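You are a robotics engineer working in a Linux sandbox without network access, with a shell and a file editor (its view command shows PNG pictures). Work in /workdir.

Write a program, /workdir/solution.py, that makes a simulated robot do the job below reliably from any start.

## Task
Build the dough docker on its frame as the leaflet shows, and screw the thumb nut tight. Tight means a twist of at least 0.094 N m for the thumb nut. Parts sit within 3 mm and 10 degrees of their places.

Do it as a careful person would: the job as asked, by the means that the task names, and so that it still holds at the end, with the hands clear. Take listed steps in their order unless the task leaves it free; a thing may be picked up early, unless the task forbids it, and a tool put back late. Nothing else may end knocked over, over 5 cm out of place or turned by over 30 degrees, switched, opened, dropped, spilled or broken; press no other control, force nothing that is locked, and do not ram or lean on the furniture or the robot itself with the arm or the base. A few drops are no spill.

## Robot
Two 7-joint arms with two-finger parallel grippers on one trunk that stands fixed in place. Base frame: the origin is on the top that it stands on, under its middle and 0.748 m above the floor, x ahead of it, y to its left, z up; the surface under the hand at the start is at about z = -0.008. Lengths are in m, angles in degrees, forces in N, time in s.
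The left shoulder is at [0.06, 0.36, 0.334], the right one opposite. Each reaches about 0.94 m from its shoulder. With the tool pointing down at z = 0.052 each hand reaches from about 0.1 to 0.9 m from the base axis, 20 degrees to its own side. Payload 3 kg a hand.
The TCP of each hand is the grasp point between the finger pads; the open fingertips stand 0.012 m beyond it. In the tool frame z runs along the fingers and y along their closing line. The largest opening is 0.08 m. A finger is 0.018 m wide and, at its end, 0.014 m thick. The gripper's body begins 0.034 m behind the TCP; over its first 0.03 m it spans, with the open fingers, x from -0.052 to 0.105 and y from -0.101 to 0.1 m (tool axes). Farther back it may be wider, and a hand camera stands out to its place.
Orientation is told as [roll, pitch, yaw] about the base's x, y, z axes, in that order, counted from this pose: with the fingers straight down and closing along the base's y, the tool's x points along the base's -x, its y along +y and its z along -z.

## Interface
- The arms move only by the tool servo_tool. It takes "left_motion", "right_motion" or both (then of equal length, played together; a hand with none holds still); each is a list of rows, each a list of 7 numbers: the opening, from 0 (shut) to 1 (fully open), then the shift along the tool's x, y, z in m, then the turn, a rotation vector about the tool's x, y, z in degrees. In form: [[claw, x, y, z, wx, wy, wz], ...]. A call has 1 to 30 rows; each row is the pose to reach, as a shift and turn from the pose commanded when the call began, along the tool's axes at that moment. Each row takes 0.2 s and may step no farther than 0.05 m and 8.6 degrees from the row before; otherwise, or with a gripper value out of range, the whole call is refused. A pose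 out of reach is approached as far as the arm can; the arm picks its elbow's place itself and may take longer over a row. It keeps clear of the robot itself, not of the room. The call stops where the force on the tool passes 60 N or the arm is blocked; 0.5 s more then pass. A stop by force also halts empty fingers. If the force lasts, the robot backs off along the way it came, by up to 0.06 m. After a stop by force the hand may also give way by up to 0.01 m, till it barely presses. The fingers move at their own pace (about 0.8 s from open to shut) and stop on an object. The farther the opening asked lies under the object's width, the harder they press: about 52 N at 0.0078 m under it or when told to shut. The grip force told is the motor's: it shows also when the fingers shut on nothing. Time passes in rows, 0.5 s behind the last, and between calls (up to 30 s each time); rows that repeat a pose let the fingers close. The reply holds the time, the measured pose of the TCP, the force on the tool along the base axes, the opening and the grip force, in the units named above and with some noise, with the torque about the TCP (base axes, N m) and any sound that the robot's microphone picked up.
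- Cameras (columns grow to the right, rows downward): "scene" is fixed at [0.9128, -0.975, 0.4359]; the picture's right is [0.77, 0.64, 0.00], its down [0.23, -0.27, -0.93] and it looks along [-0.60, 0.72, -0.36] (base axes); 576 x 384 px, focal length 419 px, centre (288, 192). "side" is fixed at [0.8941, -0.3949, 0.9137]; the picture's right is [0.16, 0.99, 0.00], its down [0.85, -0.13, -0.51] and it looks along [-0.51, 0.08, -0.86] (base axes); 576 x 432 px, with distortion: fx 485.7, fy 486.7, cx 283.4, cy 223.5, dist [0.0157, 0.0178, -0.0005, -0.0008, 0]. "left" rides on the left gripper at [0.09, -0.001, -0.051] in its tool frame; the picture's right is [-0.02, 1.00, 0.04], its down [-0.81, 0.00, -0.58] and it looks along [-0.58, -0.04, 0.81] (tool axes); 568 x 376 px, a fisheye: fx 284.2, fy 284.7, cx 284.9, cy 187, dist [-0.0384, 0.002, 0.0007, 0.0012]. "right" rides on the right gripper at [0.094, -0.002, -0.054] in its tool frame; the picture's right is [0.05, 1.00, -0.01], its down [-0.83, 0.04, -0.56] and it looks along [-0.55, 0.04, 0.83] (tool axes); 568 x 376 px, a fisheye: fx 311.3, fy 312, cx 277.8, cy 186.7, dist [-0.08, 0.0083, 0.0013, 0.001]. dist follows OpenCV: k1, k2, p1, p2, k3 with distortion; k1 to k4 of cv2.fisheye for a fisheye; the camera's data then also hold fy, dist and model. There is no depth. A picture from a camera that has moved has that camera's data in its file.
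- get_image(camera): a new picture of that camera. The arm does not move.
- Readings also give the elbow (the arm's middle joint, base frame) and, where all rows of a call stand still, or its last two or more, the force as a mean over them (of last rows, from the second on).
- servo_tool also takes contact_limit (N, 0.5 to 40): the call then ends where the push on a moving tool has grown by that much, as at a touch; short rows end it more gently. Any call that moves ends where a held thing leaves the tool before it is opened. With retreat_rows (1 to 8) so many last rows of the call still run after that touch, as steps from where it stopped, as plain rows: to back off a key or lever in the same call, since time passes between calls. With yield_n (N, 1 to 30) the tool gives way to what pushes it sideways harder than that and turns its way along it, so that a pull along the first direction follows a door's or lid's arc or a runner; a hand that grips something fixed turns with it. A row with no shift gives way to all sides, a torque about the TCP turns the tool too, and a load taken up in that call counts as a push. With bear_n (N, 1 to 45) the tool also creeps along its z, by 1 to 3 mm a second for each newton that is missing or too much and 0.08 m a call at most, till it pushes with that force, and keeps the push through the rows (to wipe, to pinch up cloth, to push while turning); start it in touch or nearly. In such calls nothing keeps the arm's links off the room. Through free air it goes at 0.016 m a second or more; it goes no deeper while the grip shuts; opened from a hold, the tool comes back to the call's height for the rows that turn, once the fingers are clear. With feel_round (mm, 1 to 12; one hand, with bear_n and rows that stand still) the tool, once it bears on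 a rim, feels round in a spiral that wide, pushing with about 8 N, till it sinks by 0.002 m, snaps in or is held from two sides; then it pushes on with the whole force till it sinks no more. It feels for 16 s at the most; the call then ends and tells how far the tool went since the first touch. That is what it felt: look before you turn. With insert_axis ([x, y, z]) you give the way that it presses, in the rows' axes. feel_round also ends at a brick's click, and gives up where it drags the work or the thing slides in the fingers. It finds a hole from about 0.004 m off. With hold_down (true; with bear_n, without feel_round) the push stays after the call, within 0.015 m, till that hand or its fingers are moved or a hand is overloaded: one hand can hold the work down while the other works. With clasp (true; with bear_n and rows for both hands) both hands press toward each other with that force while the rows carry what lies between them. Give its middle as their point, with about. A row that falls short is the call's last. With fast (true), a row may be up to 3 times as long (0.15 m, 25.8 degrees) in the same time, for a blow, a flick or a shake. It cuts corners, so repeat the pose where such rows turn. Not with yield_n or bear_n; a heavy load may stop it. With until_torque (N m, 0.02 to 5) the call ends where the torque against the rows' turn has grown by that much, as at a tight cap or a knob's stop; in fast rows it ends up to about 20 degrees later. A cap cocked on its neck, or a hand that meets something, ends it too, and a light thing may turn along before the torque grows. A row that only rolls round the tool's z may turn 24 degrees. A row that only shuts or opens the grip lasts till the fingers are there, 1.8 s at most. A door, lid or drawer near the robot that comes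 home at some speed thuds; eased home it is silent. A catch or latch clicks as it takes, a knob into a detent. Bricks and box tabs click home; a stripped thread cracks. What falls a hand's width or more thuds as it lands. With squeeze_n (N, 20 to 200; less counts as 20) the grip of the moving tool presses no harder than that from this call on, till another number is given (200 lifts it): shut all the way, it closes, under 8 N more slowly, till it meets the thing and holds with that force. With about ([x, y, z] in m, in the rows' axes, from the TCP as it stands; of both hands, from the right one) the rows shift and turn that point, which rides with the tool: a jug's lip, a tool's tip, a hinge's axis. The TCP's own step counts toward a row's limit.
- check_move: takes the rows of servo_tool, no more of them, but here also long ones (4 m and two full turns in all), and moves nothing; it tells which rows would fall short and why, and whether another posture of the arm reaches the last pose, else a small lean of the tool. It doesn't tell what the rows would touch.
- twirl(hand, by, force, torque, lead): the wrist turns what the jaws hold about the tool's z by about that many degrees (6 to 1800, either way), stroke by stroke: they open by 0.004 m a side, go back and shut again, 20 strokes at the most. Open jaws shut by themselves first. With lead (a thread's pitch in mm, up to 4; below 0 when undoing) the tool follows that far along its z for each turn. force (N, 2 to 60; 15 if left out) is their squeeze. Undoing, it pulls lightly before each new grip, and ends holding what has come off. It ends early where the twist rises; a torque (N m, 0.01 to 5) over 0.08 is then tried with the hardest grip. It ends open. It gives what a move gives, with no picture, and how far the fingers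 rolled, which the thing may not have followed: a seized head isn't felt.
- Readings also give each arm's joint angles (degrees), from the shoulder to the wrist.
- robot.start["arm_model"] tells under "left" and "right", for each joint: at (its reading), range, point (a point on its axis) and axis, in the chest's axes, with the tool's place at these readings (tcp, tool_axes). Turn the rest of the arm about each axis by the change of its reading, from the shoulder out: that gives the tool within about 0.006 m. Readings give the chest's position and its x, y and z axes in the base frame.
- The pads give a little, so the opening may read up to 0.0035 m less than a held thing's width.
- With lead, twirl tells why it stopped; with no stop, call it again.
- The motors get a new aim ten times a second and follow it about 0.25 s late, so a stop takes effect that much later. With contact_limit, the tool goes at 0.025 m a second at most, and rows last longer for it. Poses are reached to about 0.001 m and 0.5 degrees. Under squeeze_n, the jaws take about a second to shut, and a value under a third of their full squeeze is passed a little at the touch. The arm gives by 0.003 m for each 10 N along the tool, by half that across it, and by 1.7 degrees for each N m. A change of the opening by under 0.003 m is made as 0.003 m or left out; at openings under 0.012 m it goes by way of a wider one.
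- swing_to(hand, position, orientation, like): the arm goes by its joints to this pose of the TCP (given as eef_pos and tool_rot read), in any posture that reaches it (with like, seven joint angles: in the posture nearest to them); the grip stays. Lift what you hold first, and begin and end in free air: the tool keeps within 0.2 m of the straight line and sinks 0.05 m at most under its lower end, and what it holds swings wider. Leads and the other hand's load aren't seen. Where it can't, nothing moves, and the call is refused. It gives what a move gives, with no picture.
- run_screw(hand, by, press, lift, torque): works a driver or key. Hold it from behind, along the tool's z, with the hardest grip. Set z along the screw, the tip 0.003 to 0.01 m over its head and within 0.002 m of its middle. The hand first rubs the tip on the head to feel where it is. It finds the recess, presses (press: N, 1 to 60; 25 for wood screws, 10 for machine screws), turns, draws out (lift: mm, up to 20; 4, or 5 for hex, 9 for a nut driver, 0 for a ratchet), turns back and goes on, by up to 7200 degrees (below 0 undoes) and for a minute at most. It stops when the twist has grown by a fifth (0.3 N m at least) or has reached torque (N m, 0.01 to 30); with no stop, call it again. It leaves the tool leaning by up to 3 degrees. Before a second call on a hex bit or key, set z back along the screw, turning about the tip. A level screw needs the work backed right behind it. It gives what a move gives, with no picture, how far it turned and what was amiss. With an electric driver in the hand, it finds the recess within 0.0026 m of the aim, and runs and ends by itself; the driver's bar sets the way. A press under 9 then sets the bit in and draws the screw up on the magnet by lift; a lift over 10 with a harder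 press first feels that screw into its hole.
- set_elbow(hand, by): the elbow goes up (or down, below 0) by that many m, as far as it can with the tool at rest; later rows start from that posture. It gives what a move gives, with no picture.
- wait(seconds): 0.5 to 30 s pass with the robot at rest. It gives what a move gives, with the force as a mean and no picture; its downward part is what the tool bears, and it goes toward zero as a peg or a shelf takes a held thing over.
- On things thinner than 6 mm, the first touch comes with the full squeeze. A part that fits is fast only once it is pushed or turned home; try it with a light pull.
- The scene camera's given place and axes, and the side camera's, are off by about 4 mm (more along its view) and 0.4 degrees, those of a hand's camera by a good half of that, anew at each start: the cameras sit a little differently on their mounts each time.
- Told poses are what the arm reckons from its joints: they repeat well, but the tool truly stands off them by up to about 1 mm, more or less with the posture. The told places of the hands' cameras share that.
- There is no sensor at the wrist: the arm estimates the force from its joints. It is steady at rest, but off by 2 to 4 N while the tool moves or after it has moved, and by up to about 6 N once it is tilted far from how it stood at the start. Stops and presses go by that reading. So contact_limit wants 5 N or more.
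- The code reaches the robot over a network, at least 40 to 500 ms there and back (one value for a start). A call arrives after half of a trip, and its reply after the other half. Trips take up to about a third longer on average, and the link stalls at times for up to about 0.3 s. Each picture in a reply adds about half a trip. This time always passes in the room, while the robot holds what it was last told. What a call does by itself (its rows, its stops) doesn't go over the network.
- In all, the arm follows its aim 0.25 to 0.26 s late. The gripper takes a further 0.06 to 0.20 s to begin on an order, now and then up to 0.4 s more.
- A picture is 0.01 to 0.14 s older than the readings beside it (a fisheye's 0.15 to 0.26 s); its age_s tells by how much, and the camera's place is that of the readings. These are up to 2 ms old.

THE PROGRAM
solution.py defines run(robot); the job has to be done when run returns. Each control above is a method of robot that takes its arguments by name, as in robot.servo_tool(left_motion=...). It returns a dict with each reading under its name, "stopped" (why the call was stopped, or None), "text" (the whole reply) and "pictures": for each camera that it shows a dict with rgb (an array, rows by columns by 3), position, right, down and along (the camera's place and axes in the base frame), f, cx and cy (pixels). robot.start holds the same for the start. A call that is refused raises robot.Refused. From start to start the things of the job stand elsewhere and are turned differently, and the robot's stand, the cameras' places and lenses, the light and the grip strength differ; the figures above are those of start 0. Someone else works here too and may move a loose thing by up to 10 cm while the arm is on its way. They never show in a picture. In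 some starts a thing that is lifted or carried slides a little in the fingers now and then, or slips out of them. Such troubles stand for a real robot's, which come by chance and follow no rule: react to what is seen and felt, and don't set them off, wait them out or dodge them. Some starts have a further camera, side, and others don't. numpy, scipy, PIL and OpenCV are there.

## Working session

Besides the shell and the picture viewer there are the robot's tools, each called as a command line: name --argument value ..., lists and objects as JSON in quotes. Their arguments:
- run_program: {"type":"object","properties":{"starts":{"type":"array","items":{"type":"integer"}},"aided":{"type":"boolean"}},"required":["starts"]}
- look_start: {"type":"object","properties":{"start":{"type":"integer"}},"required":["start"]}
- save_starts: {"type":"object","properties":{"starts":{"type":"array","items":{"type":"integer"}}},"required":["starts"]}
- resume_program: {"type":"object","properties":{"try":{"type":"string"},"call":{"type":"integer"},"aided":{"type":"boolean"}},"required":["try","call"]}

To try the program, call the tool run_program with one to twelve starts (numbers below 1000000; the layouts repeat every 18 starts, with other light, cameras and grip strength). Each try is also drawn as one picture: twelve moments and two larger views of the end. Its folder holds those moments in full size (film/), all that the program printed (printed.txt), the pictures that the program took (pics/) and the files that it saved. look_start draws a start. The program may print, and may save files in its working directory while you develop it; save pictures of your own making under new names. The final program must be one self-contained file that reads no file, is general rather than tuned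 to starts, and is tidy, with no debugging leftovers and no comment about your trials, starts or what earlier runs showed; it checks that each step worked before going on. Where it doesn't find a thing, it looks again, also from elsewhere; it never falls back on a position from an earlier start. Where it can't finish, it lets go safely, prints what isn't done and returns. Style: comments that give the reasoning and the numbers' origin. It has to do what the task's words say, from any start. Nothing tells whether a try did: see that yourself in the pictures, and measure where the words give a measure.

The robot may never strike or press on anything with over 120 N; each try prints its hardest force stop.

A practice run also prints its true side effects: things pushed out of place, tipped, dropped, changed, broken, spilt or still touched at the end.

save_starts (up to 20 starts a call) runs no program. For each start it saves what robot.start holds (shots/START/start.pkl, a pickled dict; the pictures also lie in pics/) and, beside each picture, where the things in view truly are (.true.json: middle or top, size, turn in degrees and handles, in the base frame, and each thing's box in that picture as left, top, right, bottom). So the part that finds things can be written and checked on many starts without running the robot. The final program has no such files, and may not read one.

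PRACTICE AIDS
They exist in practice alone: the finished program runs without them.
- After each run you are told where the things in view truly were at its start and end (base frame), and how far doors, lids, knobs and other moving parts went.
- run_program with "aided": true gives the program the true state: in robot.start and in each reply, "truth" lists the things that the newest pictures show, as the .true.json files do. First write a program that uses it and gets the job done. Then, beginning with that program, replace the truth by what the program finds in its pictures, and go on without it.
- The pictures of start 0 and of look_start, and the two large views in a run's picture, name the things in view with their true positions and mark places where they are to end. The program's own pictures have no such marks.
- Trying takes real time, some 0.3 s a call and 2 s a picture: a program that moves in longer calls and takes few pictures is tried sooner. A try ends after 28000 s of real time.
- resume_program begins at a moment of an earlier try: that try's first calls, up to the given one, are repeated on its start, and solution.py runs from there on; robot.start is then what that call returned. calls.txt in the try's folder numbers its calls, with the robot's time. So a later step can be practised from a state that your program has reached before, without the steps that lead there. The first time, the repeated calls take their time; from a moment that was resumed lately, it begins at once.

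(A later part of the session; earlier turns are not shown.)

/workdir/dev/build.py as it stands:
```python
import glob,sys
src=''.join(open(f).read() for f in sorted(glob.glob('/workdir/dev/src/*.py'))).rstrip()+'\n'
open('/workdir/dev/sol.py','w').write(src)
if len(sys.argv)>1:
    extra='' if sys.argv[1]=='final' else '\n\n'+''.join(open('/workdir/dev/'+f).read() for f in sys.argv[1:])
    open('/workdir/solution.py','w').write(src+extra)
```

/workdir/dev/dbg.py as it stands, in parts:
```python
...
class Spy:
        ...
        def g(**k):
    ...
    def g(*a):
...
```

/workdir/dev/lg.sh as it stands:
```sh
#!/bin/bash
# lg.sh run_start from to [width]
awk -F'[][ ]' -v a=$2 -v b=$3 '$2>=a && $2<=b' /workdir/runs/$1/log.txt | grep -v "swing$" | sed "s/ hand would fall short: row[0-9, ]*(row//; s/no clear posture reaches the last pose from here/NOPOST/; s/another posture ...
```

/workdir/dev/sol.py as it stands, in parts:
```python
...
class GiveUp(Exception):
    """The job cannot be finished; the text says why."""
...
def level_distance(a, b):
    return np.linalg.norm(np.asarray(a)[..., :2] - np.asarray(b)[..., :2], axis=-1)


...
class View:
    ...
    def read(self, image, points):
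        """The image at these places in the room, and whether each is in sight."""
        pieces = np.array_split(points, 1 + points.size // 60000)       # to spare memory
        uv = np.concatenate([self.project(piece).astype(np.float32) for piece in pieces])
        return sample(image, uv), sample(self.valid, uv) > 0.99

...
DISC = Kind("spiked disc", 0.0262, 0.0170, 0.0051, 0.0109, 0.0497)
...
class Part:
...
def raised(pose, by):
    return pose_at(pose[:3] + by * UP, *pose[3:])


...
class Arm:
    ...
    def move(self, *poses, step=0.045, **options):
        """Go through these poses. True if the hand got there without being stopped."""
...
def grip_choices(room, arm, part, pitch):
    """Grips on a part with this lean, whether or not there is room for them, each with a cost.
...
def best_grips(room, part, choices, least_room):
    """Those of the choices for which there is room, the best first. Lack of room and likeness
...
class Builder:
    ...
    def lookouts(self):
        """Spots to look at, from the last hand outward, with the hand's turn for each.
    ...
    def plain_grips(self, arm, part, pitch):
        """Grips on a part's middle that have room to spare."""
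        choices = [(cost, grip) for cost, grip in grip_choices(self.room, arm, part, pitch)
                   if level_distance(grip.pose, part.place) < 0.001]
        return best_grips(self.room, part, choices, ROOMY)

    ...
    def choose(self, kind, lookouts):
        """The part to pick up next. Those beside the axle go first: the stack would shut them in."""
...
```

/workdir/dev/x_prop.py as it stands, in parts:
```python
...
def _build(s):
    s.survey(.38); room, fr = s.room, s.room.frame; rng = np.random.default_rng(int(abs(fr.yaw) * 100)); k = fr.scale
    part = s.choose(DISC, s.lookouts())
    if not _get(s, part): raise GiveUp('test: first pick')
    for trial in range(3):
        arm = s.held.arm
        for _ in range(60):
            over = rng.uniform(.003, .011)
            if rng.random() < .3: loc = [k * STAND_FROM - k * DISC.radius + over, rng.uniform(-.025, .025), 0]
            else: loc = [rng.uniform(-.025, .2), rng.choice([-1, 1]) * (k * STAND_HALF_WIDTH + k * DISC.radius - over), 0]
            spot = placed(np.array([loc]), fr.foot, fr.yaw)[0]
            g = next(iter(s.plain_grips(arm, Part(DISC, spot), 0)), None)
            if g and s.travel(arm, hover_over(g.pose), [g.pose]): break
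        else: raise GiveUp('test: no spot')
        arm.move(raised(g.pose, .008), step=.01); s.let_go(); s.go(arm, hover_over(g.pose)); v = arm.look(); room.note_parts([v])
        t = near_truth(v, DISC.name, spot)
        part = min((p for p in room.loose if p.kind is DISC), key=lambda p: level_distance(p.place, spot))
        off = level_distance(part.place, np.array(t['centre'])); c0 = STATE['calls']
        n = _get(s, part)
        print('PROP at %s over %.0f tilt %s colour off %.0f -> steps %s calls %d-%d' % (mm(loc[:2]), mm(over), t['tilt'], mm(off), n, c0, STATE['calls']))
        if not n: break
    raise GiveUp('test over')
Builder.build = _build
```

run_program --starts '[459,448,449,451,452,453]' --aided true

```text
start 459: the program ran to its end; ended at 132 s after 74 calls; force stops 0; side effects: none; picture: runs/055_start459/film.png
truly, at the start (base frame, m): end bush middle [0.575, -0.257, -0.005], turned -153.0 degrees; spiked disc middle [0.284, -0.108, -0.004], turned -93.0 degrees; spacer middle [0.696, -0.343, -0.004], turned 91.0 degrees; spiked disc middle [0.189, 0.024, -0.004], turned 55.0 degrees; spacer middle [0.649, -0.41, -0.004], turned 37.0 degrees; spiked disc middle [0.402, -0.112, -0.004], turned -105.0 degrees; spacer middle [0.418, -0.296, -0.004], turned 48.0 degrees; spiked disc middle [0.409, 0.031, -0.004], turned 70.0 degrees; spacer middle [0.495, -0.097, -0.004], turned 50.0 degrees; spiked disc middle [0.691, -0.56, -0.004], turned -148.0 degrees; spacer middle [0.564, -0.143, -0.004], turned 77.0 degrees; spiked disc middle [0.285, -0.284, -0.004], turned -151.0 degrees; end bush middle [0.651, -0.343, -0.005], turned -26.0 degrees; thumb nut middle [0.457, -0.408, 0.001], turned -63.0 degrees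; leaflet middle [0.738, -0.058, 0.129], turned -47.0 degrees; docker frame middle [0.5, -0.294, 0.084], turned -49.0 degrees
truly, at the end (base frame, m): end bush middle [0.575, -0.257, -0.005], turned -153.0 degrees; spiked disc middle [0.284, -0.108, -0.004], turned -93.0 degrees; spacer middle [0.696, -0.343, -0.004], turned 91.0 degrees; spiked disc middle [0.189, 0.024, -0.004], turned 55.0 degrees; spacer middle [0.649, -0.41, -0.004], turned 37.0 degrees; spiked disc middle [0.403, -0.091, -0.004], turned -94.0 degrees; spacer middle [0.418, -0.296, -0.004], turned 48.0 degrees; spiked disc middle [0.409, 0.031, -0.004], turned 70.0 degrees; spacer middle [0.495, -0.097, -0.004], turned 50.0 degrees; spiked disc middle [0.691, -0.56, -0.004], turned -148.0 degrees; spacer middle [0.564, -0.143, -0.004], turned 77.0 degrees; spiked disc middle [0.285, -0.284, -0.004], turned -151.0 degrees; end bush middle [0.651, -0.343, -0.005], turned -26.0 degrees; thumb nut middle [0.457, -0.408, 0.001], turned -63.0 degrees
Not done: test: no spot. Still to be fitted: end bush, spiked disc, spacer, spiked disc, spacer, spiked disc, spacer, spiked disc, spacer, spiked disc, spacer, spiked disc, end bush, thumb nut.

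start 448: the program ran to its end; ended at 175 s after 100 calls; force stops 0; side effects: none; picture: runs/055_start448/film.png
truly, at the start (base frame, m): end bush middle [0.476, -0.444, -0.003], turned -35.0 degrees; spiked disc middle [0.067, -0.174, -0.001], turned 65.0 degrees; spacer middle [0.324, -0.459, -0.002], turned -139.0 degrees; spiked disc middle [0.334, 0.135, -0.001], turned -145.0 degrees; spacer middle [0.342, -0.495, -0.002], turned 33.0 degrees; spiked disc middle [0.232, -0.285, -0.001], turned 49.0 degrees; spacer middle [0.47, -0.153, -0.002], turned 106.0 degrees; spiked disc middle [0.169, -0.179, -0.001], turned -94.0 degrees; spacer middle [0.231, -0.178, -0.002], turned -126.0 degrees; spiked disc middle [0.307, -0.295, -0.001], turned -91.0 degrees; spacer middle [0.338, -0.39, -0.002], turned -110.0 degrees; spiked disc middle [0.06, 0.083, -0.001], turned -114.0 degrees; end bush middle [0.385, -0.065, -0.003], turned -46.0 degrees; thumb nut middle [0.534, -0.207, 0.004], turned 48.0 degrees; leaflet middle [0.616, -0.033, 0.117], turned -51.0 degrees; docker frame middle [0.401, -0.23, 0.083], turned -47.0 degrees
truly, at the end (base frame, m): end bush middle [0.476, -0.444, -0.003], turned -35.0 degrees; spiked disc middle [0.067, -0.174, -0.001], turned 65.0 degrees; spacer middle [0.324, -0.459, -0.002], turned -139.0 degrees; spiked disc middle [0.334, 0.135, -0.001], turned -145.0 degrees; spacer middle [0.342, -0.495, -0.002], turned 33.0 degrees; spiked disc middle [0.232, -0.285, -0.001], turned 49.0 degrees; spacer middle [0.47, -0.153, -0.002], turned 106.0 degrees; spiked disc middle [0.169, -0.179, -0.001], turned -94.0 degrees; spacer middle [0.231, -0.178, -0.002], turned -126.0 degrees; spiked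 disc middle [0.415, -0.377, -0.001], turned 163.0 degrees; spacer middle [0.338, -0.39, -0.002], turned -110.0 degrees; spiked disc middle [0.06, 0.083, -0.001], turned -114.0 degrees; end bush middle [0.385, -0.065, -0.003], turned -46.0 degrees; thumb nut middle [0.534, -0.207, 0.004], turned 48.0 degrees
Not done: test: no spot. Still to be fitted: end bush, spiked disc, spacer, spiked disc, spacer, spiked disc, spacer, spiked disc, spacer, spiked disc, spacer, spiked disc, end bush, thumb nut.

start 449: the program ran to its end; ended at 201 s after 104 calls; force stops 0; side effects: none; picture: runs/055_start449/film.png
truly, at the start (base frame, m): end bush middle [0.595, -0.143, -0.002], turned 83.0 degrees; spiked disc middle [0.217, 0.017, 0.0], turned -38.0 degrees; spacer middle [0.44, -0.44, -0.001], turned -106.0 degrees; spiked disc middle [0.351, -0.105, 0.0], turned 17.0 degrees; spacer middle [0.647, -0.39, -0.001], turned 107.0 degrees; spiked disc middle [0.146, -0.106, 0.0], turned 116.0 degrees; spacer middle [0.427, -0.137, -0.001], turned 108.0 degrees; spiked disc middle [0.462, -0.055, 0.0], turned 149.0 degrees; spacer middle [0.474, -0.401, -0.001], turned 38.0 degrees; spiked disc middle [0.317, -0.26, 0.0], turned -135.0 degrees; spacer middle [0.707, -0.296, -0.001], turned -99.0 degrees; spiked disc middle [0.194, -0.348, 0.0], turned -124.0 degrees; end bush middle [0.558, -0.324, -0.002], turned -132.0 degrees; thumb nut middle [0.563, -0.195, 0.005], turned -3.0 degrees; leaflet middle [0.664, 0.037, 0.119], turned -48.0 degrees; docker frame middle [0.463, -0.223, 0.09], turned -39.0 degrees
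truly, at the end (base frame, m): end bush middle [0.595, -0.143, -0.002], turned 83.0 degrees; spiked disc middle [0.217, 0.017, 0.0], turned -38.0 degrees; spacer middle [0.44, -0.44, -0.001], turned -106.0 degrees; spiked disc middle [0.351, -0.105, 0.0], turned 17.0 degrees; spacer middle [0.647, -0.39, -0.001], turned 107.0 degrees; spiked disc middle [0.146, -0.106, 0.0], turned 116.0 degrees; spacer middle [0.35, -0.017, -0.001], turned 108.0 degrees; spiked disc middle [0.462, -0.055, 0.0], turned 149.0 degrees; spacer middle [0.474, -0.401, -0.001], turned 38.0 degrees; spiked disc middle [0.317, -0.26, 0.0], turned -135.0 degrees; spacer middle [0.707, -0.296, -0.001], turned -99.0 degrees; spiked disc middle [0.194, -0.348, 0.0], turned -124.0 degrees; end bush middle [0.558, -0.324, -0.002], turned -132.0 degrees; thumb nut middle [0.563, -0.195, 0.005], turned -3.0 degrees
Not done: test: no spot. Still to be fitted: end bush, spiked disc, spacer, spiked disc, spacer, spiked disc, spacer, spiked disc, spacer, spiked disc, spacer, spiked disc, end bush, thumb nut.

start 451: the program ran to its end; ended at 164 s after 99 calls; force stops 0; side effects: none; picture: runs/055_start451/film.png
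truly, at the start (base frame, m): end bush middle [0.175, 0.117, 0.002], turned -106.0 degrees; spiked disc middle [0.725, 0.427, 0.003], turned -64.0 degrees; spacer middle [0.313, 0.014, 0.003], turned -180.0 degrees; spiked disc middle [0.519, 0.343, 0.003], turned 88.0 degrees; spacer middle [0.103, 0.168, 0.003], turned 31.0 degrees; spiked disc middle [0.53, 0.244, 0.003], turned -141.0 degrees; spacer middle [0.246, -0.014, 0.003], turned 170.0 degrees; spiked disc middle [0.661, 0.165, 0.003], turned 172.0 degrees; spacer middle [0.293, 0.332, 0.003], turned -70.0 degrees; spiked disc middle [0.466, 0.458, 0.003], turned -84.0 degrees; spacer middle [0.248, 0.248, 0.003], turned -169.0 degrees; spiked disc middle [0.316, 0.253, 0.003], turned -135.0 degrees; end bush middle [0.446, 0.07, 0.002], turned -150.0 degrees; thumb nut middle [0.579, 0.321, 0.008], turned -76.0 degrees; docker frame middle [0.337, 0.117, 0.091], turned -141.0 degrees; leaflet middle [0.525, -0.121, 0.13], turned -150.0 degrees
truly, at the end (base frame, m): end bush middle [0.175, 0.117, 0.002], turned -106.0 degrees; spiked disc middle [0.725, 0.427, 0.003], turned -64.0 degrees; spacer middle [0.313, 0.014, 0.003], turned -180.0 degrees; spiked disc middle [0.519, 0.343, 0.003], turned 88.0 degrees; spacer middle [0.103, 0.168, 0.003], turned 31.0 degrees; spiked disc middle [0.53, 0.244, 0.003], turned -141.0 degrees; spacer middle [0.246, -0.014, 0.003], turned 170.0 degrees; spiked disc middle [0.661, 0.165, 0.003], turned 172.0 degrees; spacer middle [0.293, 0.332, 0.003], turned -70.0 degrees; spiked disc middle [0.466, 0.458, 0.003], turned -84.0 degrees; spacer middle [0.248, 0.248, 0.003], turned -169.0 degrees; spiked disc middle [0.401, 0.286, 0.003], turned -51.0 degrees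; end bush middle [0.446, 0.07, 0.002], turned -150.0 degrees; thumb nut middle [0.579, 0.321, 0.008], turned -76.0 degrees
Not done: test: no spot. Still to be fitted: end bush, spiked disc, spacer, spiked disc, spacer, spiked disc, spacer, spiked disc, spacer, spiked disc, spacer, spiked disc, end bush, thumb nut.

start 452: the program ran to its end; ended at 208 s after 93 calls; force stops 0; side effects: none; picture: runs/055_start452/film.png
truly, at the start (base frame, m): end bush middle [0.329, -0.065, 0.001], turned -99.0 degrees; spiked disc middle [0.273, -0.19, 0.002], turned -95.0 degrees; spacer middle [0.455, -0.154, 0.002], turned 7.0 degrees; spiked disc middle [0.441, 0.189, 0.002], turned -125.0 degrees; spacer middle [0.494, -0.43, 0.002], turned -27.0 degrees; spiked disc middle [0.118, -0.063, 0.002], turned -19.0 degrees; spacer middle [0.333, -0.488, 0.002], turned -8.0 degrees; spiked disc middle [0.451, -0.035, 0.002], turned -46.0 degrees; spacer middle [0.259, -0.269, 0.002], turned 104.0 degrees; spiked disc middle [0.533, -0.264, 0.002], turned -22.0 degrees; spacer middle [0.336, -0.436, 0.002], turned 48.0 degrees; spiked disc middle [0.265, -0.445, 0.002], turned 90.0 degrees; end bush middle [0.564, -0.155, 0.001], turned -12.0 degrees; thumb nut middle [0.517, 0.078, 0.007], turned 137.0 degrees; docker frame middle [0.399, -0.259, 0.088], turned -86.0 degrees; leaflet middle [0.715, -0.21, 0.124], turned -81.0 degrees
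truly, at the end (base frame, m): end bush middle [0.329, -0.065, 0.001], turned -99.0 degrees; spiked disc middle [0.273, -0.19, 0.002], turned -95.0 degrees; spacer middle [0.379, -0.016, 0.002], turned 52.0 degrees; spiked disc middle [0.441, 0.189, 0.002], turned -125.0 degrees; spacer middle [0.494, -0.43, 0.002], turned -27.0 degrees; spiked disc middle [0.118, -0.063, 0.002], turned -19.0 degrees; spacer middle [0.333, -0.488, 0.002], turned -8.0 degrees; spiked disc middle [0.451, -0.035, 0.002], turned -46.0 degrees; spacer middle [0.259, -0.269, 0.002], turned 104.0 degrees; spiked disc middle [0.533, -0.264, 0.002], turned -22.0 degrees; spacer middle [0.336, -0.436, 0.002], turned 48.0 degrees; spiked disc middle [0.265, -0.445, 0.002], turned 90.0 degrees; end bush middle [0.564, -0.155, 0.001], turned -12.0 degrees; thumb nut middle [0.517, 0.078, 0.007], turned 137.0 degrees
Not done: test: no spot. Still to be fitted: end bush, spiked disc, spacer, spiked disc, spacer, spiked disc, spacer, spiked disc, spacer, spiked disc, spacer, spiked disc, end bush, thumb nut.

start 453: the program ran to its end; ended at 161 s after 93 calls; force stops 0; side effects: none; picture: runs/055_start453/film.png
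truly, at the start (base frame, m): end bush middle [0.218, 0.135, -0.001], turned 149.0 degrees; spiked disc middle [0.645, 0.458, 0.0], turned -118.0 degrees; spacer middle [0.367, 0.244, 0.0], turned -59.0 degrees; spiked disc middle [0.683, 0.283, 0.0], turned 159.0 degrees; spacer middle [0.373, 0.059, 0.0], turned 126.0 degrees; spiked disc middle [0.54, 0.26, 0.0], turned -165.0 degrees; spacer middle [0.408, 0.103, 0.0], turned 130.0 degrees; spiked disc middle [0.579, 0.178, 0.0], turned -57.0 degrees; spacer middle [0.299, 0.224, 0.0], turned -132.0 degrees; spiked disc middle [0.333, 0.323, 0.0], turned -47.0 degrees; spacer middle [0.109, 0.135, 0.0], turned -137.0 degrees; spiked disc middle [0.431, 0.426, 0.0], turned -50.0 degrees; end bush middle [0.275, 0.01, -0.001], turned 23.0 degrees; thumb nut middle [0.182, 0.186, 0.006], turned 114.0 degrees; leaflet middle [0.61, -0.1, 0.118], turned -141.0 degrees; docker frame middle [0.362, 0.139, 0.088], turned -138.0 degrees
truly, at the end (base frame, m): end bush middle [0.218, 0.135, -0.001], turned 149.0 degrees; spiked disc middle [0.645, 0.458, 0.0], turned -118.0 degrees; spacer middle [0.367, 0.244, 0.0], turned -59.0 degrees; spiked disc middle [0.683, 0.283, 0.0], turned 159.0 degrees; spacer middle [0.373, 0.059, 0.0], turned 126.0 degrees; spiked disc middle [0.605, 0.279, 0.0], turned 147.0 degrees; spacer middle [0.408, 0.103, 0.0], turned 130.0 degrees; spiked disc middle [0.579, 0.178, 0.0], turned -57.0 degrees; spacer middle [0.299, 0.224, 0.0], turned -132.0 degrees; spiked disc middle [0.333, 0.323, 0.0], turned -47.0 degrees; spacer middle [0.109, 0.135, 0.0], turned -137.0 degrees; spiked disc middle [0.431, 0.426, 0.0], turned -50.0 degrees; end bush middle [0.275, 0.01, -0.001], turned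 23.0 degrees; thumb nut middle [0.182, 0.186, 0.006], turned 114.0 degrees
Not done: test: no spot. Still to be fitted: end bush, spiked disc, spacer, spiked disc, spacer, spiked disc, spacer, spiked disc, spacer, spiked disc, spacer, spiked disc, end bush, thumb nut.
```

```bash
cd /workdir/dev; python3 - <<'E'
s=open('x_prop.py').read()
s=s.replace("g = next(iter(s.plain_grips(arm, Part(DISC, spot), 0)), None)","q = Part(DISC, spot); g = next(best_grips(room, q, [c for c in grip_choices(room, arm, q, 0) if level_distance(c[1].pose, spot) < .001], .001), None)")
s=s.replace("part = s.choose(DISC, s.lookouts())","part = min((p for p in room.loose if p.kind is DISC), key=lambda p: level_distance(p.place, fr.foot))")
s=s.replace("raise GiveUp('test over')","STACK[:] = []; raise GiveUp('test over')").replace("rng.random() < .3","rng.random() < .15")
open('x_prop.py','w').write(s)
E
python3 build.py dbg.py x_prop.py
```

```text
(no output)
```

run_program --starts '[459,448,451,453]' --aided true

```text
start 459: the program ran to its end; ended at 128 s after 73 calls; force stops 0; side effects: none; picture: runs/056_start459/film.png
truly, at the start (base frame, m): end bush middle [0.575, -0.257, -0.005], turned -153.0 degrees; spiked disc middle [0.284, -0.108, -0.004], turned -93.0 degrees; spacer middle [0.696, -0.343, -0.004], turned 91.0 degrees; spiked disc middle [0.189, 0.024, -0.004], turned 55.0 degrees; spacer middle [0.649, -0.41, -0.004], turned 37.0 degrees; spiked disc middle [0.402, -0.112, -0.004], turned -105.0 degrees; spacer middle [0.418, -0.296, -0.004], turned 48.0 degrees; spiked disc middle [0.409, 0.031, -0.004], turned 70.0 degrees; spacer middle [0.495, -0.097, -0.004], turned 50.0 degrees; spiked disc middle [0.691, -0.56, -0.004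], turned -148.0 degrees; spacer middle [0.564, -0.143, -0.004], turned 77.0 degrees; spiked disc middle [0.285, -0.284, -0.004], turned -151.0 degrees; end bush middle [0.651, -0.343, -0.005], turned -26.0 degrees; thumb nut middle [0.457, -0.408, 0.001], turned -63.0 degrees; leaflet middle [0.738, -0.058, 0.129], turned -47.0 degrees; docker frame middle [0.5, -0.294, 0.084], turned -49.0 degrees
truly, at the end (base frame, m): end bush middle [0.575, -0.257, -0.005], turned -153.0 degrees; spiked disc middle [0.284, -0.108, -0.004], turned -93.0 degrees; spacer middle [0.696, -0.343, -0.004], turned 91.0 degrees; spiked disc middle [0.189, 0.024, -0.004], turned 55.0 degrees; spacer middle [0.649, -0.41, -0.004], turned 37.0 degrees; spiked disc middle [0.422, -0.115, -0.004], turned -93.0 degrees; spacer middle [0.418, -0.296, -0.004], turned 48.0 degrees; spiked disc middle [0.409, 0.031, -0.004], turned 70.0 degrees; spacer middle [0.495, -0.097, -0.004], turned 50.0 degrees; spiked disc middle [0.691, -0.56, -0.004], turned -148.0 degrees; spacer middle [0.564, -0.143, -0.004], turned 77.0 degrees; spiked disc middle [0.285, -0.284, -0.004], turned -151.0 degrees; end bush middle [0.651, -0.343, -0.005], turned -26.0 degrees; thumb nut middle [0.457, -0.408, 0.001], turned -63.0 degrees
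Not done: test: no spot. Still to be fitted: end bush, spiked disc, spacer, spiked disc, spacer, spiked disc, spacer, spiked disc, spacer, spiked disc, spacer, spiked disc, end bush, thumb nut.

start 448: the program ran to its end; ended at 177 s after 102 calls; force stops 0; side effects: none; picture: runs/056_start448/film.png
truly, at the start (base frame, m): end bush middle [0.476, -0.444, -0.003], turned -35.0 degrees; spiked disc middle [0.067, -0.174, -0.001], turned 65.0 degrees; spacer middle [0.324, -0.459, -0.002], turned -139.0 degrees; spiked disc middle [0.334, 0.135, -0.001], turned -145.0 degrees; spacer middle [0.342, -0.495, -0.002], turned 33.0 degrees; spiked disc middle [0.232, -0.285, -0.001], turned 49.0 degrees; spacer middle [0.47, -0.153, -0.002], turned 106.0 degrees; spiked disc middle [0.169, -0.179, -0.001], turned -94.0 degrees; spacer middle [0.231, -0.178, -0.002], turned -126.0 degrees; spiked disc middle [0.307, -0.295, -0.001], turned -91.0 degrees; spacer middle [0.338, -0.39, -0.002], turned -110.0 degrees; spiked disc middle [0.06, 0.083, -0.001], turned -114.0 degrees; end bush middle [0.385, -0.065, -0.003], turned -46.0 degrees; thumb nut middle [0.534, -0.207, 0.004], turned 48.0 degrees; leaflet middle [0.616, -0.033, 0.117], turned -51.0 degrees; docker frame middle [0.401, -0.23, 0.083], turned -47.0 degrees
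truly, at the end (base frame, m): end bush middle [0.476, -0.444, -0.003], turned -35.0 degrees; spiked disc middle [0.067, -0.174, -0.001], turned 65.0 degrees; spacer middle [0.324, -0.459, -0.002], turned -139.0 degrees; spiked disc middle [0.334, 0.135, -0.001], turned -145.0 degrees; spacer middle [0.342, -0.495, -0.002], turned 33.0 degrees; spiked disc middle [0.232, -0.285, -0.001], turned 49.0 degrees; spacer middle [0.47, -0.153, -0.002], turned 106.0 degrees; spiked disc middle [0.169, -0.179, -0.001], turned -94.0 degrees; spacer middle [0.231, -0.178, -0.002], turned -126.0 degrees; spiked disc middle [0.415, -0.378, -0.001], turned -107.0 degrees; spacer middle [0.338, -0.39, -0.002], turned -110.0 degrees; spiked disc middle [0.06, 0.083, -0.001], turned -114.0 degrees; end bush middle [0.385, -0.065, -0.003], turned -46.0 degrees; thumb nut middle [0.534, -0.207, 0.004], turned 48.0 degrees
Not done: test: no spot. Still to be fitted: end bush, spiked disc, spacer, spiked disc, spacer, spiked disc, spacer, spiked disc, spacer, spiked disc, spacer, spiked disc, end bush, thumb nut.

start 451: the program ran to its end; ended at 160 s after 97 calls; force stops 0; side effects: none; picture: runs/056_start451/film.png
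truly, at the start (base frame, m): end bush middle [0.175, 0.117, 0.002], turned -106.0 degrees; spiked disc middle [0.725, 0.427, 0.003], turned -64.0 degrees; spacer middle [0.313, 0.014, 0.003], turned -180.0 degrees; spiked disc middle [0.519, 0.343, 0.003], turned 88.0 degrees; spacer middle [0.103, 0.168, 0.003], turned 31.0 degrees; spiked disc middle [0.53, 0.244, 0.003], turned -141.0 degrees; spacer middle [0.246, -0.014, 0.003], turned 170.0 degrees; spiked disc middle [0.661, 0.165, 0.003], turned 172.0 degrees; spacer middle [0.293, 0.332, 0.003], turned -70.0 degrees; spiked disc middle [0.466, 0.458, 0.003], turned -84.0 degrees; spacer middle [0.248, 0.248, 0.003], turned -169.0 degrees; spiked disc middle [0.316, 0.253, 0.003], turned -135.0 degrees; end bush middle [0.446, 0.07, 0.002], turned -150.0 degrees; thumb nut middle [0.579, 0.321, 0.008], turned -76.0 degrees; docker frame middle [0.337, 0.117, 0.091], turned -141.0 degrees; leaflet middle [0.525, -0.121, 0.13], turned -150.0 degrees
truly, at the end (base frame, m): end bush middle [0.175, 0.117, 0.002], turned -106.0 degrees; spiked disc middle [0.725, 0.427, 0.003], turned -64.0 degrees; spacer middle [0.313, 0.014, 0.003], turned -180.0 degrees; spiked disc middle [0.519, 0.343, 0.003], turned 88.0 degrees; spacer middle [0.103, 0.168, 0.003], turned 31.0 degrees; spiked disc middle [0.53, 0.244, 0.003], turned -141.0 degrees; spacer middle [0.246, -0.014, 0.003], turned 170.0 degrees; spiked disc middle [0.661, 0.165, 0.003], turned 172.0 degrees; spacer middle [0.293, 0.332, 0.003], turned -70.0 degrees; spiked disc middle [0.466, 0.458, 0.003], turned -84.0 degrees; spacer middle [0.248, 0.248, 0.003], turned -169.0 degrees; spiked disc middle [0.402, 0.286, 0.003], turned -51.0 degrees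; end bush middle [0.446, 0.07, 0.002], turned -150.0 degrees; thumb nut middle [0.579, 0.321, 0.008], turned -76.0 degrees
Not done: test: no spot. Still to be fitted: end bush, spiked disc, spacer, spiked disc, spacer, spiked disc, spacer, spiked disc, spacer, spiked disc, spacer, spiked disc, end bush, thumb nut.

start 453: the program ran to its end; ended at 158 s after 93 calls; force stops 0; side effects: none; picture: runs/056_start453/film.png
truly, at the start (base frame, m): end bush middle [0.218, 0.135, -0.001], turned 149.0 degrees; spiked disc middle [0.645, 0.458, 0.0], turned -118.0 degrees; spacer middle [0.367, 0.244, 0.0], turned -59.0 degrees; spiked disc middle [0.683, 0.283, 0.0], turned 159.0 degrees; spacer middle [0.373, 0.059, 0.0], turned 126.0 degrees; spiked disc middle [0.54, 0.26, 0.0], turned -165.0 degrees; spacer middle [0.408, 0.103, 0.0], turned 130.0 degrees; spiked disc middle [0.579, 0.178, 0.0], turned -57.0 degrees; spacer middle [0.299, 0.224, 0.0], turned -132.0 degrees; spiked disc middle [0.333, 0.323, 0.0], turned -47.0 degrees; spacer middle [0.109, 0.135, 0.0], turned -137.0 degrees; spiked disc middle [0.431, 0.426, 0.0], turned -50.0 degrees; end bush middle [0.275, 0.01, -0.001], turned 23.0 degrees; thumb nut middle [0.182, 0.186, 0.006], turned 114.0 degrees; leaflet middle [0.61, -0.1, 0.118], turned -141.0 degrees; docker frame middle [0.362, 0.139, 0.088], turned -138.0 degrees
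truly, at the end (base frame, m): end bush middle [0.218, 0.135, -0.001], turned 149.0 degrees; spiked disc middle [0.645, 0.458, 0.0], turned -118.0 degrees; spacer middle [0.367, 0.244, 0.0], turned -59.0 degrees; spiked disc middle [0.683, 0.283, 0.0], turned 159.0 degrees; spacer middle [0.373, 0.059, 0.0], turned 126.0 degrees; spiked disc middle [0.607, 0.28, 0.0], turned 147.0 degrees; spacer middle [0.408, 0.103, 0.0], turned 130.0 degrees; spiked disc middle [0.579, 0.178, 0.0], turned -57.0 degrees; spacer middle [0.299, 0.224, 0.0], turned -132.0 degrees; spiked disc middle [0.333, 0.323, 0.0], turned -47.0 degrees; spacer middle [0.109, 0.135, 0.0], turned -137.0 degrees; spiked disc middle [0.431, 0.426, 0.0], turned -50.0 degrees; end bush middle [0.275, 0.01, -0.001], turned 23.0 degrees; thumb nut middle [0.182, 0.186, 0.006], turned 114.0 degrees
Not done: test: no spot. Still to be fitted: end bush, spiked disc, spacer, spiked disc, spacer, spiked disc, spacer, spiked disc, spacer, spiked disc, spacer, spiked disc, end bush, thumb nut.
```

```bash
cd /workdir/dev; tail -12 ../runs/056_start459/log.txt | cut -c1-220; grep -n -A8 "^def placed\|^def span\|^def lattice" src/10_geometry.py; cat x_prop.py | sed -n 16,32p
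```

```text
[43 75]   swing BAD [12.2, -0.6, 26.0, 136.2, 0.2, 44.3, -3.0] [ 38.3  -0.5   0.  136.2   0.   44.3  -2.9]
[46 83]   servo_tool {'contact_limit': 6} [448.  -52.3   2.8] F [0.2, 1.3, 0.5] T [-0.5, -0.05, -0.01] w 0.0324 touch
[51 93]   servo_tool {'contact_limit': 6} [363.  -47.8   2.8] F [1.3, -0.3, 0.1] T [-0.09, 0.06, 0.11] w 0.0324 touch
[54 96] reach spiked disc right [ 402.  -112.     3.8] [71.2  0. ] aside 0 spare 15.0
[55 96] part [ 403.1 -112.6   -9.6] k 1.013 share 0.75 spiked disc true-fit [-1.1  0.6  0.6] tilt 0 dyaw 0.4
[57 98] reach spiked disc right [ 403.1 -112.6    3.8] [59.6  0. ] aside 0 spare 15.0
[58 98] part [ 402.8 -112.9   -9.6] k 1.008 share 0.72 spiked disc true-fit [-0.8  0.9  0.6] tilt 0 dyaw 0.2
[62 106] held [ 403.2 -113.3   -9.5] k 1.005 share 0.54 spiked disc true-fit [-0.2  1.3  0.5] tilt 0 dyaw -0.5 exp [-0.1  0.  13.8] got [ 0.  -0.1 13.8] rot [0.3 1.2 0.3]
[63 108] PRINT Not done: test: no spot. Still to be fitted: end bush, spiked disc, spacer, spiked disc, spacer, spiked disc, spacer, spiked disc, spacer, spiked disc, spacer, spiked disc, end bush, thumb nut.
[71 124]   ELBOW right 0.084 [-7.1, -52.5, 14.7, 155.2, 11.9, 76.5, -40.2]
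[73 128] worst elbow (0.084, 71)
[73 128] END real 184 cpu 23 MB 266
72:def lattice(*axes):
73-    """Every combination of the given values, one to a row."""
74-    return np.stack(np.meshgrid(*axes, indexing="ij"), -1).reshape(-1, len(axes)).astype(float)
75-
76-
77:def span(half, step):
78-    """Evenly spaced values from -half to half."""
79-    return np.linspace(-half, half, 2 * int(round(half / step)) + 1)
80-
81-
82-def filled(low, high, step):
83-    """Points all through a box, at most this far apart."""
84-    return lattice(*[np.linspace(a, b, int(np.ceil((b - a) / step)) + 1) for a, b in zip(low, high)])
85-
--
87:def placed(points, origin, yaw):
88-    """Points given in a thing's own level axes, in the base frame."""
89-    return origin + points @ turn_by(yaw * UP).T
90-
91-
    s.survey(.38); room, fr = s.room, s.room.frame; rng = np.random.default_rng(int(abs(fr.yaw) * 100)); k = fr.scale
    part = min((p for p in room.loose if p.kind is DISC), key=lambda p: level_distance(p.place, fr.foot))
    if not _get(s, part): raise GiveUp('test: first pick')
    for trial in range(3):
        arm = s.held.arm
        for _ in range(60):
            over = rng.uniform(.003, .011)
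            if rng.random() < .15: loc = [k * STAND_FROM - k * DISC.radius + over, rng.uniform(-.025, .025), 0]
            else: loc = [rng.uniform(-.025, .2), rng.choice([-1, 1]) * (k * STAND_HALF_WIDTH + k * DISC.radius - over), 0]
            spot = placed(np.array([loc]), fr.foot, fr.yaw)[0]
            q = Part(DISC, spot); g = next(best_grips(room, q, [c for c in grip_choices(room, arm, q, 0) if level_distance(c[1].pose, spot) < .001], .001), None)
            if g and s.travel(arm, hover_over(g.pose), [g.pose]): break
        else: raise GiveUp('test: no spot')
        arm.move(raised(g.pose, .008), step=.01); s.let_go(); s.go(arm, hover_over(g.pose)); v = arm.look(); room.note_parts([v])
        t = near_truth(v, DISC.name, spot)
        part = min((p for p in room.loose if p.kind is DISC), key=lambda p: level_distance(p.place, spot))
        off = level_distance(part.place, np.array(t['centre'])); c0 = STATE['calls']
```

```bash
cd /workdir/dev; python3 - <<'E'
s=open('x_prop.py').read()
s=s.replace("[c for c in grip_choices(room, arm, q, 0) if","[c for pitch in (-19,-13,-7,8,15,22) for c in grip_choices(room, arm, q, pitch) if")
s=s.replace("arm.move(raised(g.pose, .008), step=.01)","arm.move(raised(g.pose, .009), step=.005, contact_limit=8)")
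open('x_prop.py','w').write(s)
E
python3 build.py dbg.py x_prop.py
```

```text
(no output)
```

run_program --starts '[459,451]' --aided true

```text
start 459: the program ran to its end; ended at 346 s after 198 calls; force stops 0; side effects: none; picture: runs/057_start459/film.png
truly, at the start (base frame, m): end bush middle [0.575, -0.257, -0.005], turned -153.0 degrees; spiked disc middle [0.284, -0.108, -0.004], turned -93.0 degrees; spacer middle [0.696, -0.343, -0.004], turned 91.0 degrees; spiked disc middle [0.189, 0.024, -0.004], turned 55.0 degrees; spacer middle [0.649, -0.41, -0.004], turned 37.0 degrees; spiked disc middle [0.402, -0.112, -0.004], turned -105.0 degrees; spacer middle [0.418, -0.296, -0.004], turned 48.0 degrees; spiked disc middle [0.409, 0.031, -0.004], turned 70.0 degrees; spacer middle [0.495, -0.097, -0.004], turned 50.0 degrees; spiked disc middle [0.691, -0.56, -0.004], turned -148.0 degrees; spacer middle [0.564, -0.143, -0.004], turned 77.0 degrees; spiked disc middle [0.285, -0.284, -0.004], turned -151.0 degrees; end bush middle [0.651, -0.343, -0.005], turned -26.0 degrees; thumb nut middle [0.457, -0.408, 0.001], turned -63.0 degrees; leaflet middle [0.738, -0.058, 0.129], turned -47.0 degrees; docker frame middle [0.5, -0.294, 0.084], turned -49.0 degrees
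truly, at the end (base frame, m): end bush middle [0.575, -0.257, -0.005], turned -153.0 degrees; spiked disc middle [0.284, -0.108, -0.004], turned -93.0 degrees; spacer middle [0.696, -0.343, -0.004], turned 91.0 degrees; spiked disc middle [0.189, 0.024, -0.004], turned 55.0 degrees; spacer middle [0.649, -0.41, -0.004], turned 37.0 degrees; spiked disc middle [0.4, -0.135, -0.004], turned -154.0 degrees; spacer middle [0.418, -0.296, -0.004], turned 48.0 degrees; spiked disc middle [0.409, 0.031, -0.004], turned 70.0 degrees; spacer middle [0.495, -0.097, -0.004], turned 50.0 degrees; spiked disc middle [0.691, -0.56, -0.004], turned -148.0 degrees; spacer middle [0.564, -0.143, -0.004], turned 77.0 degrees; spiked disc middle [0.285, -0.284, -0.004], turned -151.0 degrees; end bush middle [0.651, -0.343, -0.005], turned -26.0 degrees; thumb nut middle [0.457, -0.408, 0.001], turned -63.0 degrees
PROP at [117.6 -46.7] over 11 tilt 22 colour off 7 -> steps 3 calls 70-97
PROP at [197.4 -50.9] over 7 tilt 15 colour off 2 -> steps 5 calls 103-146
PROP at [-45.4  12.9] over 10 tilt 22 colour off 1 -> steps 3 calls 156-187
Not done: test over. Still to be fitted: thumb nut.

start 451: the program ran to its end; ended at 365 s after 225 calls; force stops 0; side effects: none; picture: runs/057_start451/film.png
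truly, at the start (base frame, m): end bush middle [0.175, 0.117, 0.002], turned -106.0 degrees; spiked disc middle [0.725, 0.427, 0.003], turned -64.0 degrees; spacer middle [0.313, 0.014, 0.003], turned -180.0 degrees; spiked disc middle [0.519, 0.343, 0.003], turned 88.0 degrees; spacer middle [0.103, 0.168, 0.003], turned 31.0 degrees; spiked disc middle [0.53, 0.244, 0.003], turned -141.0 degrees; spacer middle [0.246, -0.014, 0.003], turned 170.0 degrees; spiked disc middle [0.661, 0.165, 0.003], turned 172.0 degrees; spacer middle [0.293, 0.332, 0.003], turned -70.0 degrees; spiked disc middle [0.466, 0.458, 0.003], turned -84.0 degrees; spacer middle [0.248, 0.248, 0.003], turned -169.0 degrees; spiked disc middle [0.316, 0.253, 0.003], turned -135.0 degrees; end bush middle [0.446, 0.07, 0.002], turned -150.0 degrees; thumb nut middle [0.579, 0.321, 0.008], turned -76.0 degrees; docker frame middle [0.337, 0.117, 0.091], turned -141.0 degrees; leaflet middle [0.525, -0.121, 0.13], turned -150.0 degrees
truly, at the end (base frame, m): end bush middle [0.175, 0.117, 0.002], turned -106.0 degrees; spiked disc middle [0.725, 0.427, 0.003], turned -64.0 degrees; spacer middle [0.313, 0.014, 0.003], turned -180.0 degrees; spiked disc middle [0.519, 0.343, 0.003], turned 88.0 degrees; spacer middle [0.103, 0.168, 0.003], turned 31.0 degrees; spiked disc middle [0.53, 0.244, 0.003], turned -141.0 degrees; spacer middle [0.246, -0.014, 0.003], turned 170.0 degrees; spiked disc middle [0.661, 0.165, 0.003], turned 172.0 degrees; spacer middle [0.293, 0.332, 0.003], turned -70.0 degrees; spiked disc middle [0.466, 0.458, 0.003], turned -84.0 degrees; spacer middle [0.248, 0.248, 0.003], turned -169.0 degrees; spiked disc middle [0.581, 0.159, 0.003], turned 114.0 degrees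; end bush middle [0.446, 0.07, 0.002], turned -150.0 degrees; thumb nut middle [0.579, 0.321, 0.008], turned -76.0 degrees
PROP at [-15.2  49.7] over 8 tilt 23 colour off 6 -> steps 3 calls 114-143
PROP at [-14.8 -53.4] over 4 tilt 11 colour off 3 -> steps 3 calls 151-178
PROP at [-50.2  23.6] over 5 tilt 13 colour off 5 -> steps 3 calls 187-214
Not done: test over. Still to be fitted: thumb nut.
```

```bash
cd /workdir/dev; ./lg.sh 057_start459 70 146 170 | grep -v "check\|swing"
```

```text
[70 122]   new spiked disc [ 476.2 -348. ] err 7
[72 128] reach spiked disc right [ 474.3 -350.3    6.2] [ 48.6 -19. ] aside 0 spare 4.4
[73 128] part [ 479.5 -341.8   -2.5] k 1.001 share 0.76 spiked disc tf [ -1.5   0.8 -12.5] tilt 22 dyaw 2.0 TILT 22 -154
[75 135] reach spiked disc right [ 477.9 -343.1    6.2] [ 41.1 -19. ] aside 0 spare 2.3
[76 135] part [ 479.6 -341.5   -2.9] k 1.001 share 0.80 spiked disc tf [ -1.6   0.5 -12.1] tilt 22 dyaw 3.1 TILT 22 -183
[88 158] reach spiked disc right [ 399.9 -453.2    3.9] [56.1  0. ] aside 0 spare 15.0
[89 158] part [ 401.5 -449.4   -9.5] k 1.011 share 0.77 spiked disc tf [-0.5  0.4  0.5] tilt 0 dyaw -0.1
[91 160] reach spiked disc right [ 401.5 -449.4    3.9] [57.1  0. ] aside 0 spare 15.0
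[92 160] part [ 401.5 -449.4   -9.5] k 1.007 share 0.76 spiked disc tf [-0.5  0.4  0.5] tilt 0 dyaw -0.1
[96 168] held [ 401.3 -448.9   -9.4] k 1.008 share 0.55 spiked disc tf [-0.3 -0.1  0.4] tilt 0 dyaw -1.3 exp [-0.2 -0.  13.1] got [-0.1  0.2 13.1] rot [0.1 1.2 0.9]
[97 170] PRINT PROP at [117.6 -46.7] over 11 tilt 22 colour off 7 -> steps 3 calls 70-97
[103 180]   new spiked disc [ 527.2 -404. ] err 2
[105 185] reach spiked disc right [ 529.4 -411.1    6.2] [ 41.1 -19. ] aside 7 spare 8.5
[106 185] part [ 528.1 -403.1   -4.8] k 1.001 share 0.76 spiked disc tf [-0.1  1.1 -9.2] tilt 15 dyaw 1.5 TILT 15 -150
[108 190] reach spiked disc right [ 527.1 -404.     6.5] [ 60.3 -25. ] aside 0 spare 5.3
[109 190] part [ 528.5 -403.1   -4.9] k 1.001 share 0.66 spiked disc tf [-0.5  1.1 -9.1] tilt 15 dyaw 1.4 TILT 14 -150
[121 214] reach spiked disc right [ 506.8 -440.     3.9] [101.1   0. ] aside 0 spare 15.0
[122 214] part [ 507.7 -436.7   -9.5] k 1.009 share 0.73 spiked disc tf [-0.7  0.7  0.5] tilt 0 dyaw -0.5
[126 222] reach spiked disc right [ 507.7 -436.7    3.9] [27.5  0. ] aside 0 spare 3.7
[127 222] part [ 507.5 -436.9   -9.5] k 1.006 share 0.72 spiked disc tf [-0.5  0.9  0.5] tilt 0 dyaw -0.4
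[132 235] PRINT Trying again: the fingers did not close on the spiked disc.
[134 237] reach spiked disc right [ 507.5 -436.9    3.9] [27.4  0. ] aside 0 spare 6.1
[135 237]   new spiked disc [ 442.6 -512. ] err 3
[135 237]   gone spiked disc [ 507.5 -436.9]
[135 237] PRINT Trying again: the spiked disc is no longer where it was.
[137 239] reach spiked disc right [ 442.6 -512.     3.9] [26.1  0. ] aside 0 spare 15.0
[138 239] part [ 441.8 -509.9   -9.5] k 1.008 share 0.72 spiked disc tf [0.2 0.9 0.5] tilt 0 dyaw -0.2
[140 242] reach spiked disc right [ 441.8 -509.9    3.9] [34.2  0. ] aside 0 spare 15.0
[141 242] part [ 442.2 -509.9   -9.5] k 1.009 share 0.74 spiked disc tf [-0.2  0.9  0.5] tilt 0 dyaw -0.2
[145 250] held [ 441.9 -510.4   -9.4] k 1.007 share 0.48 spiked disc tf [0.1 0.4 0.4] tilt 0 dyaw -1.0 exp [-0.2  0.  13.5] got [ 0.4  0.1 13.5] rot [0.7 1.  0.7]
[146 252] PRINT PROP at [197.4 -50.9] over 7 tilt 15 colour off 2 -> steps 5 calls 103-146
```

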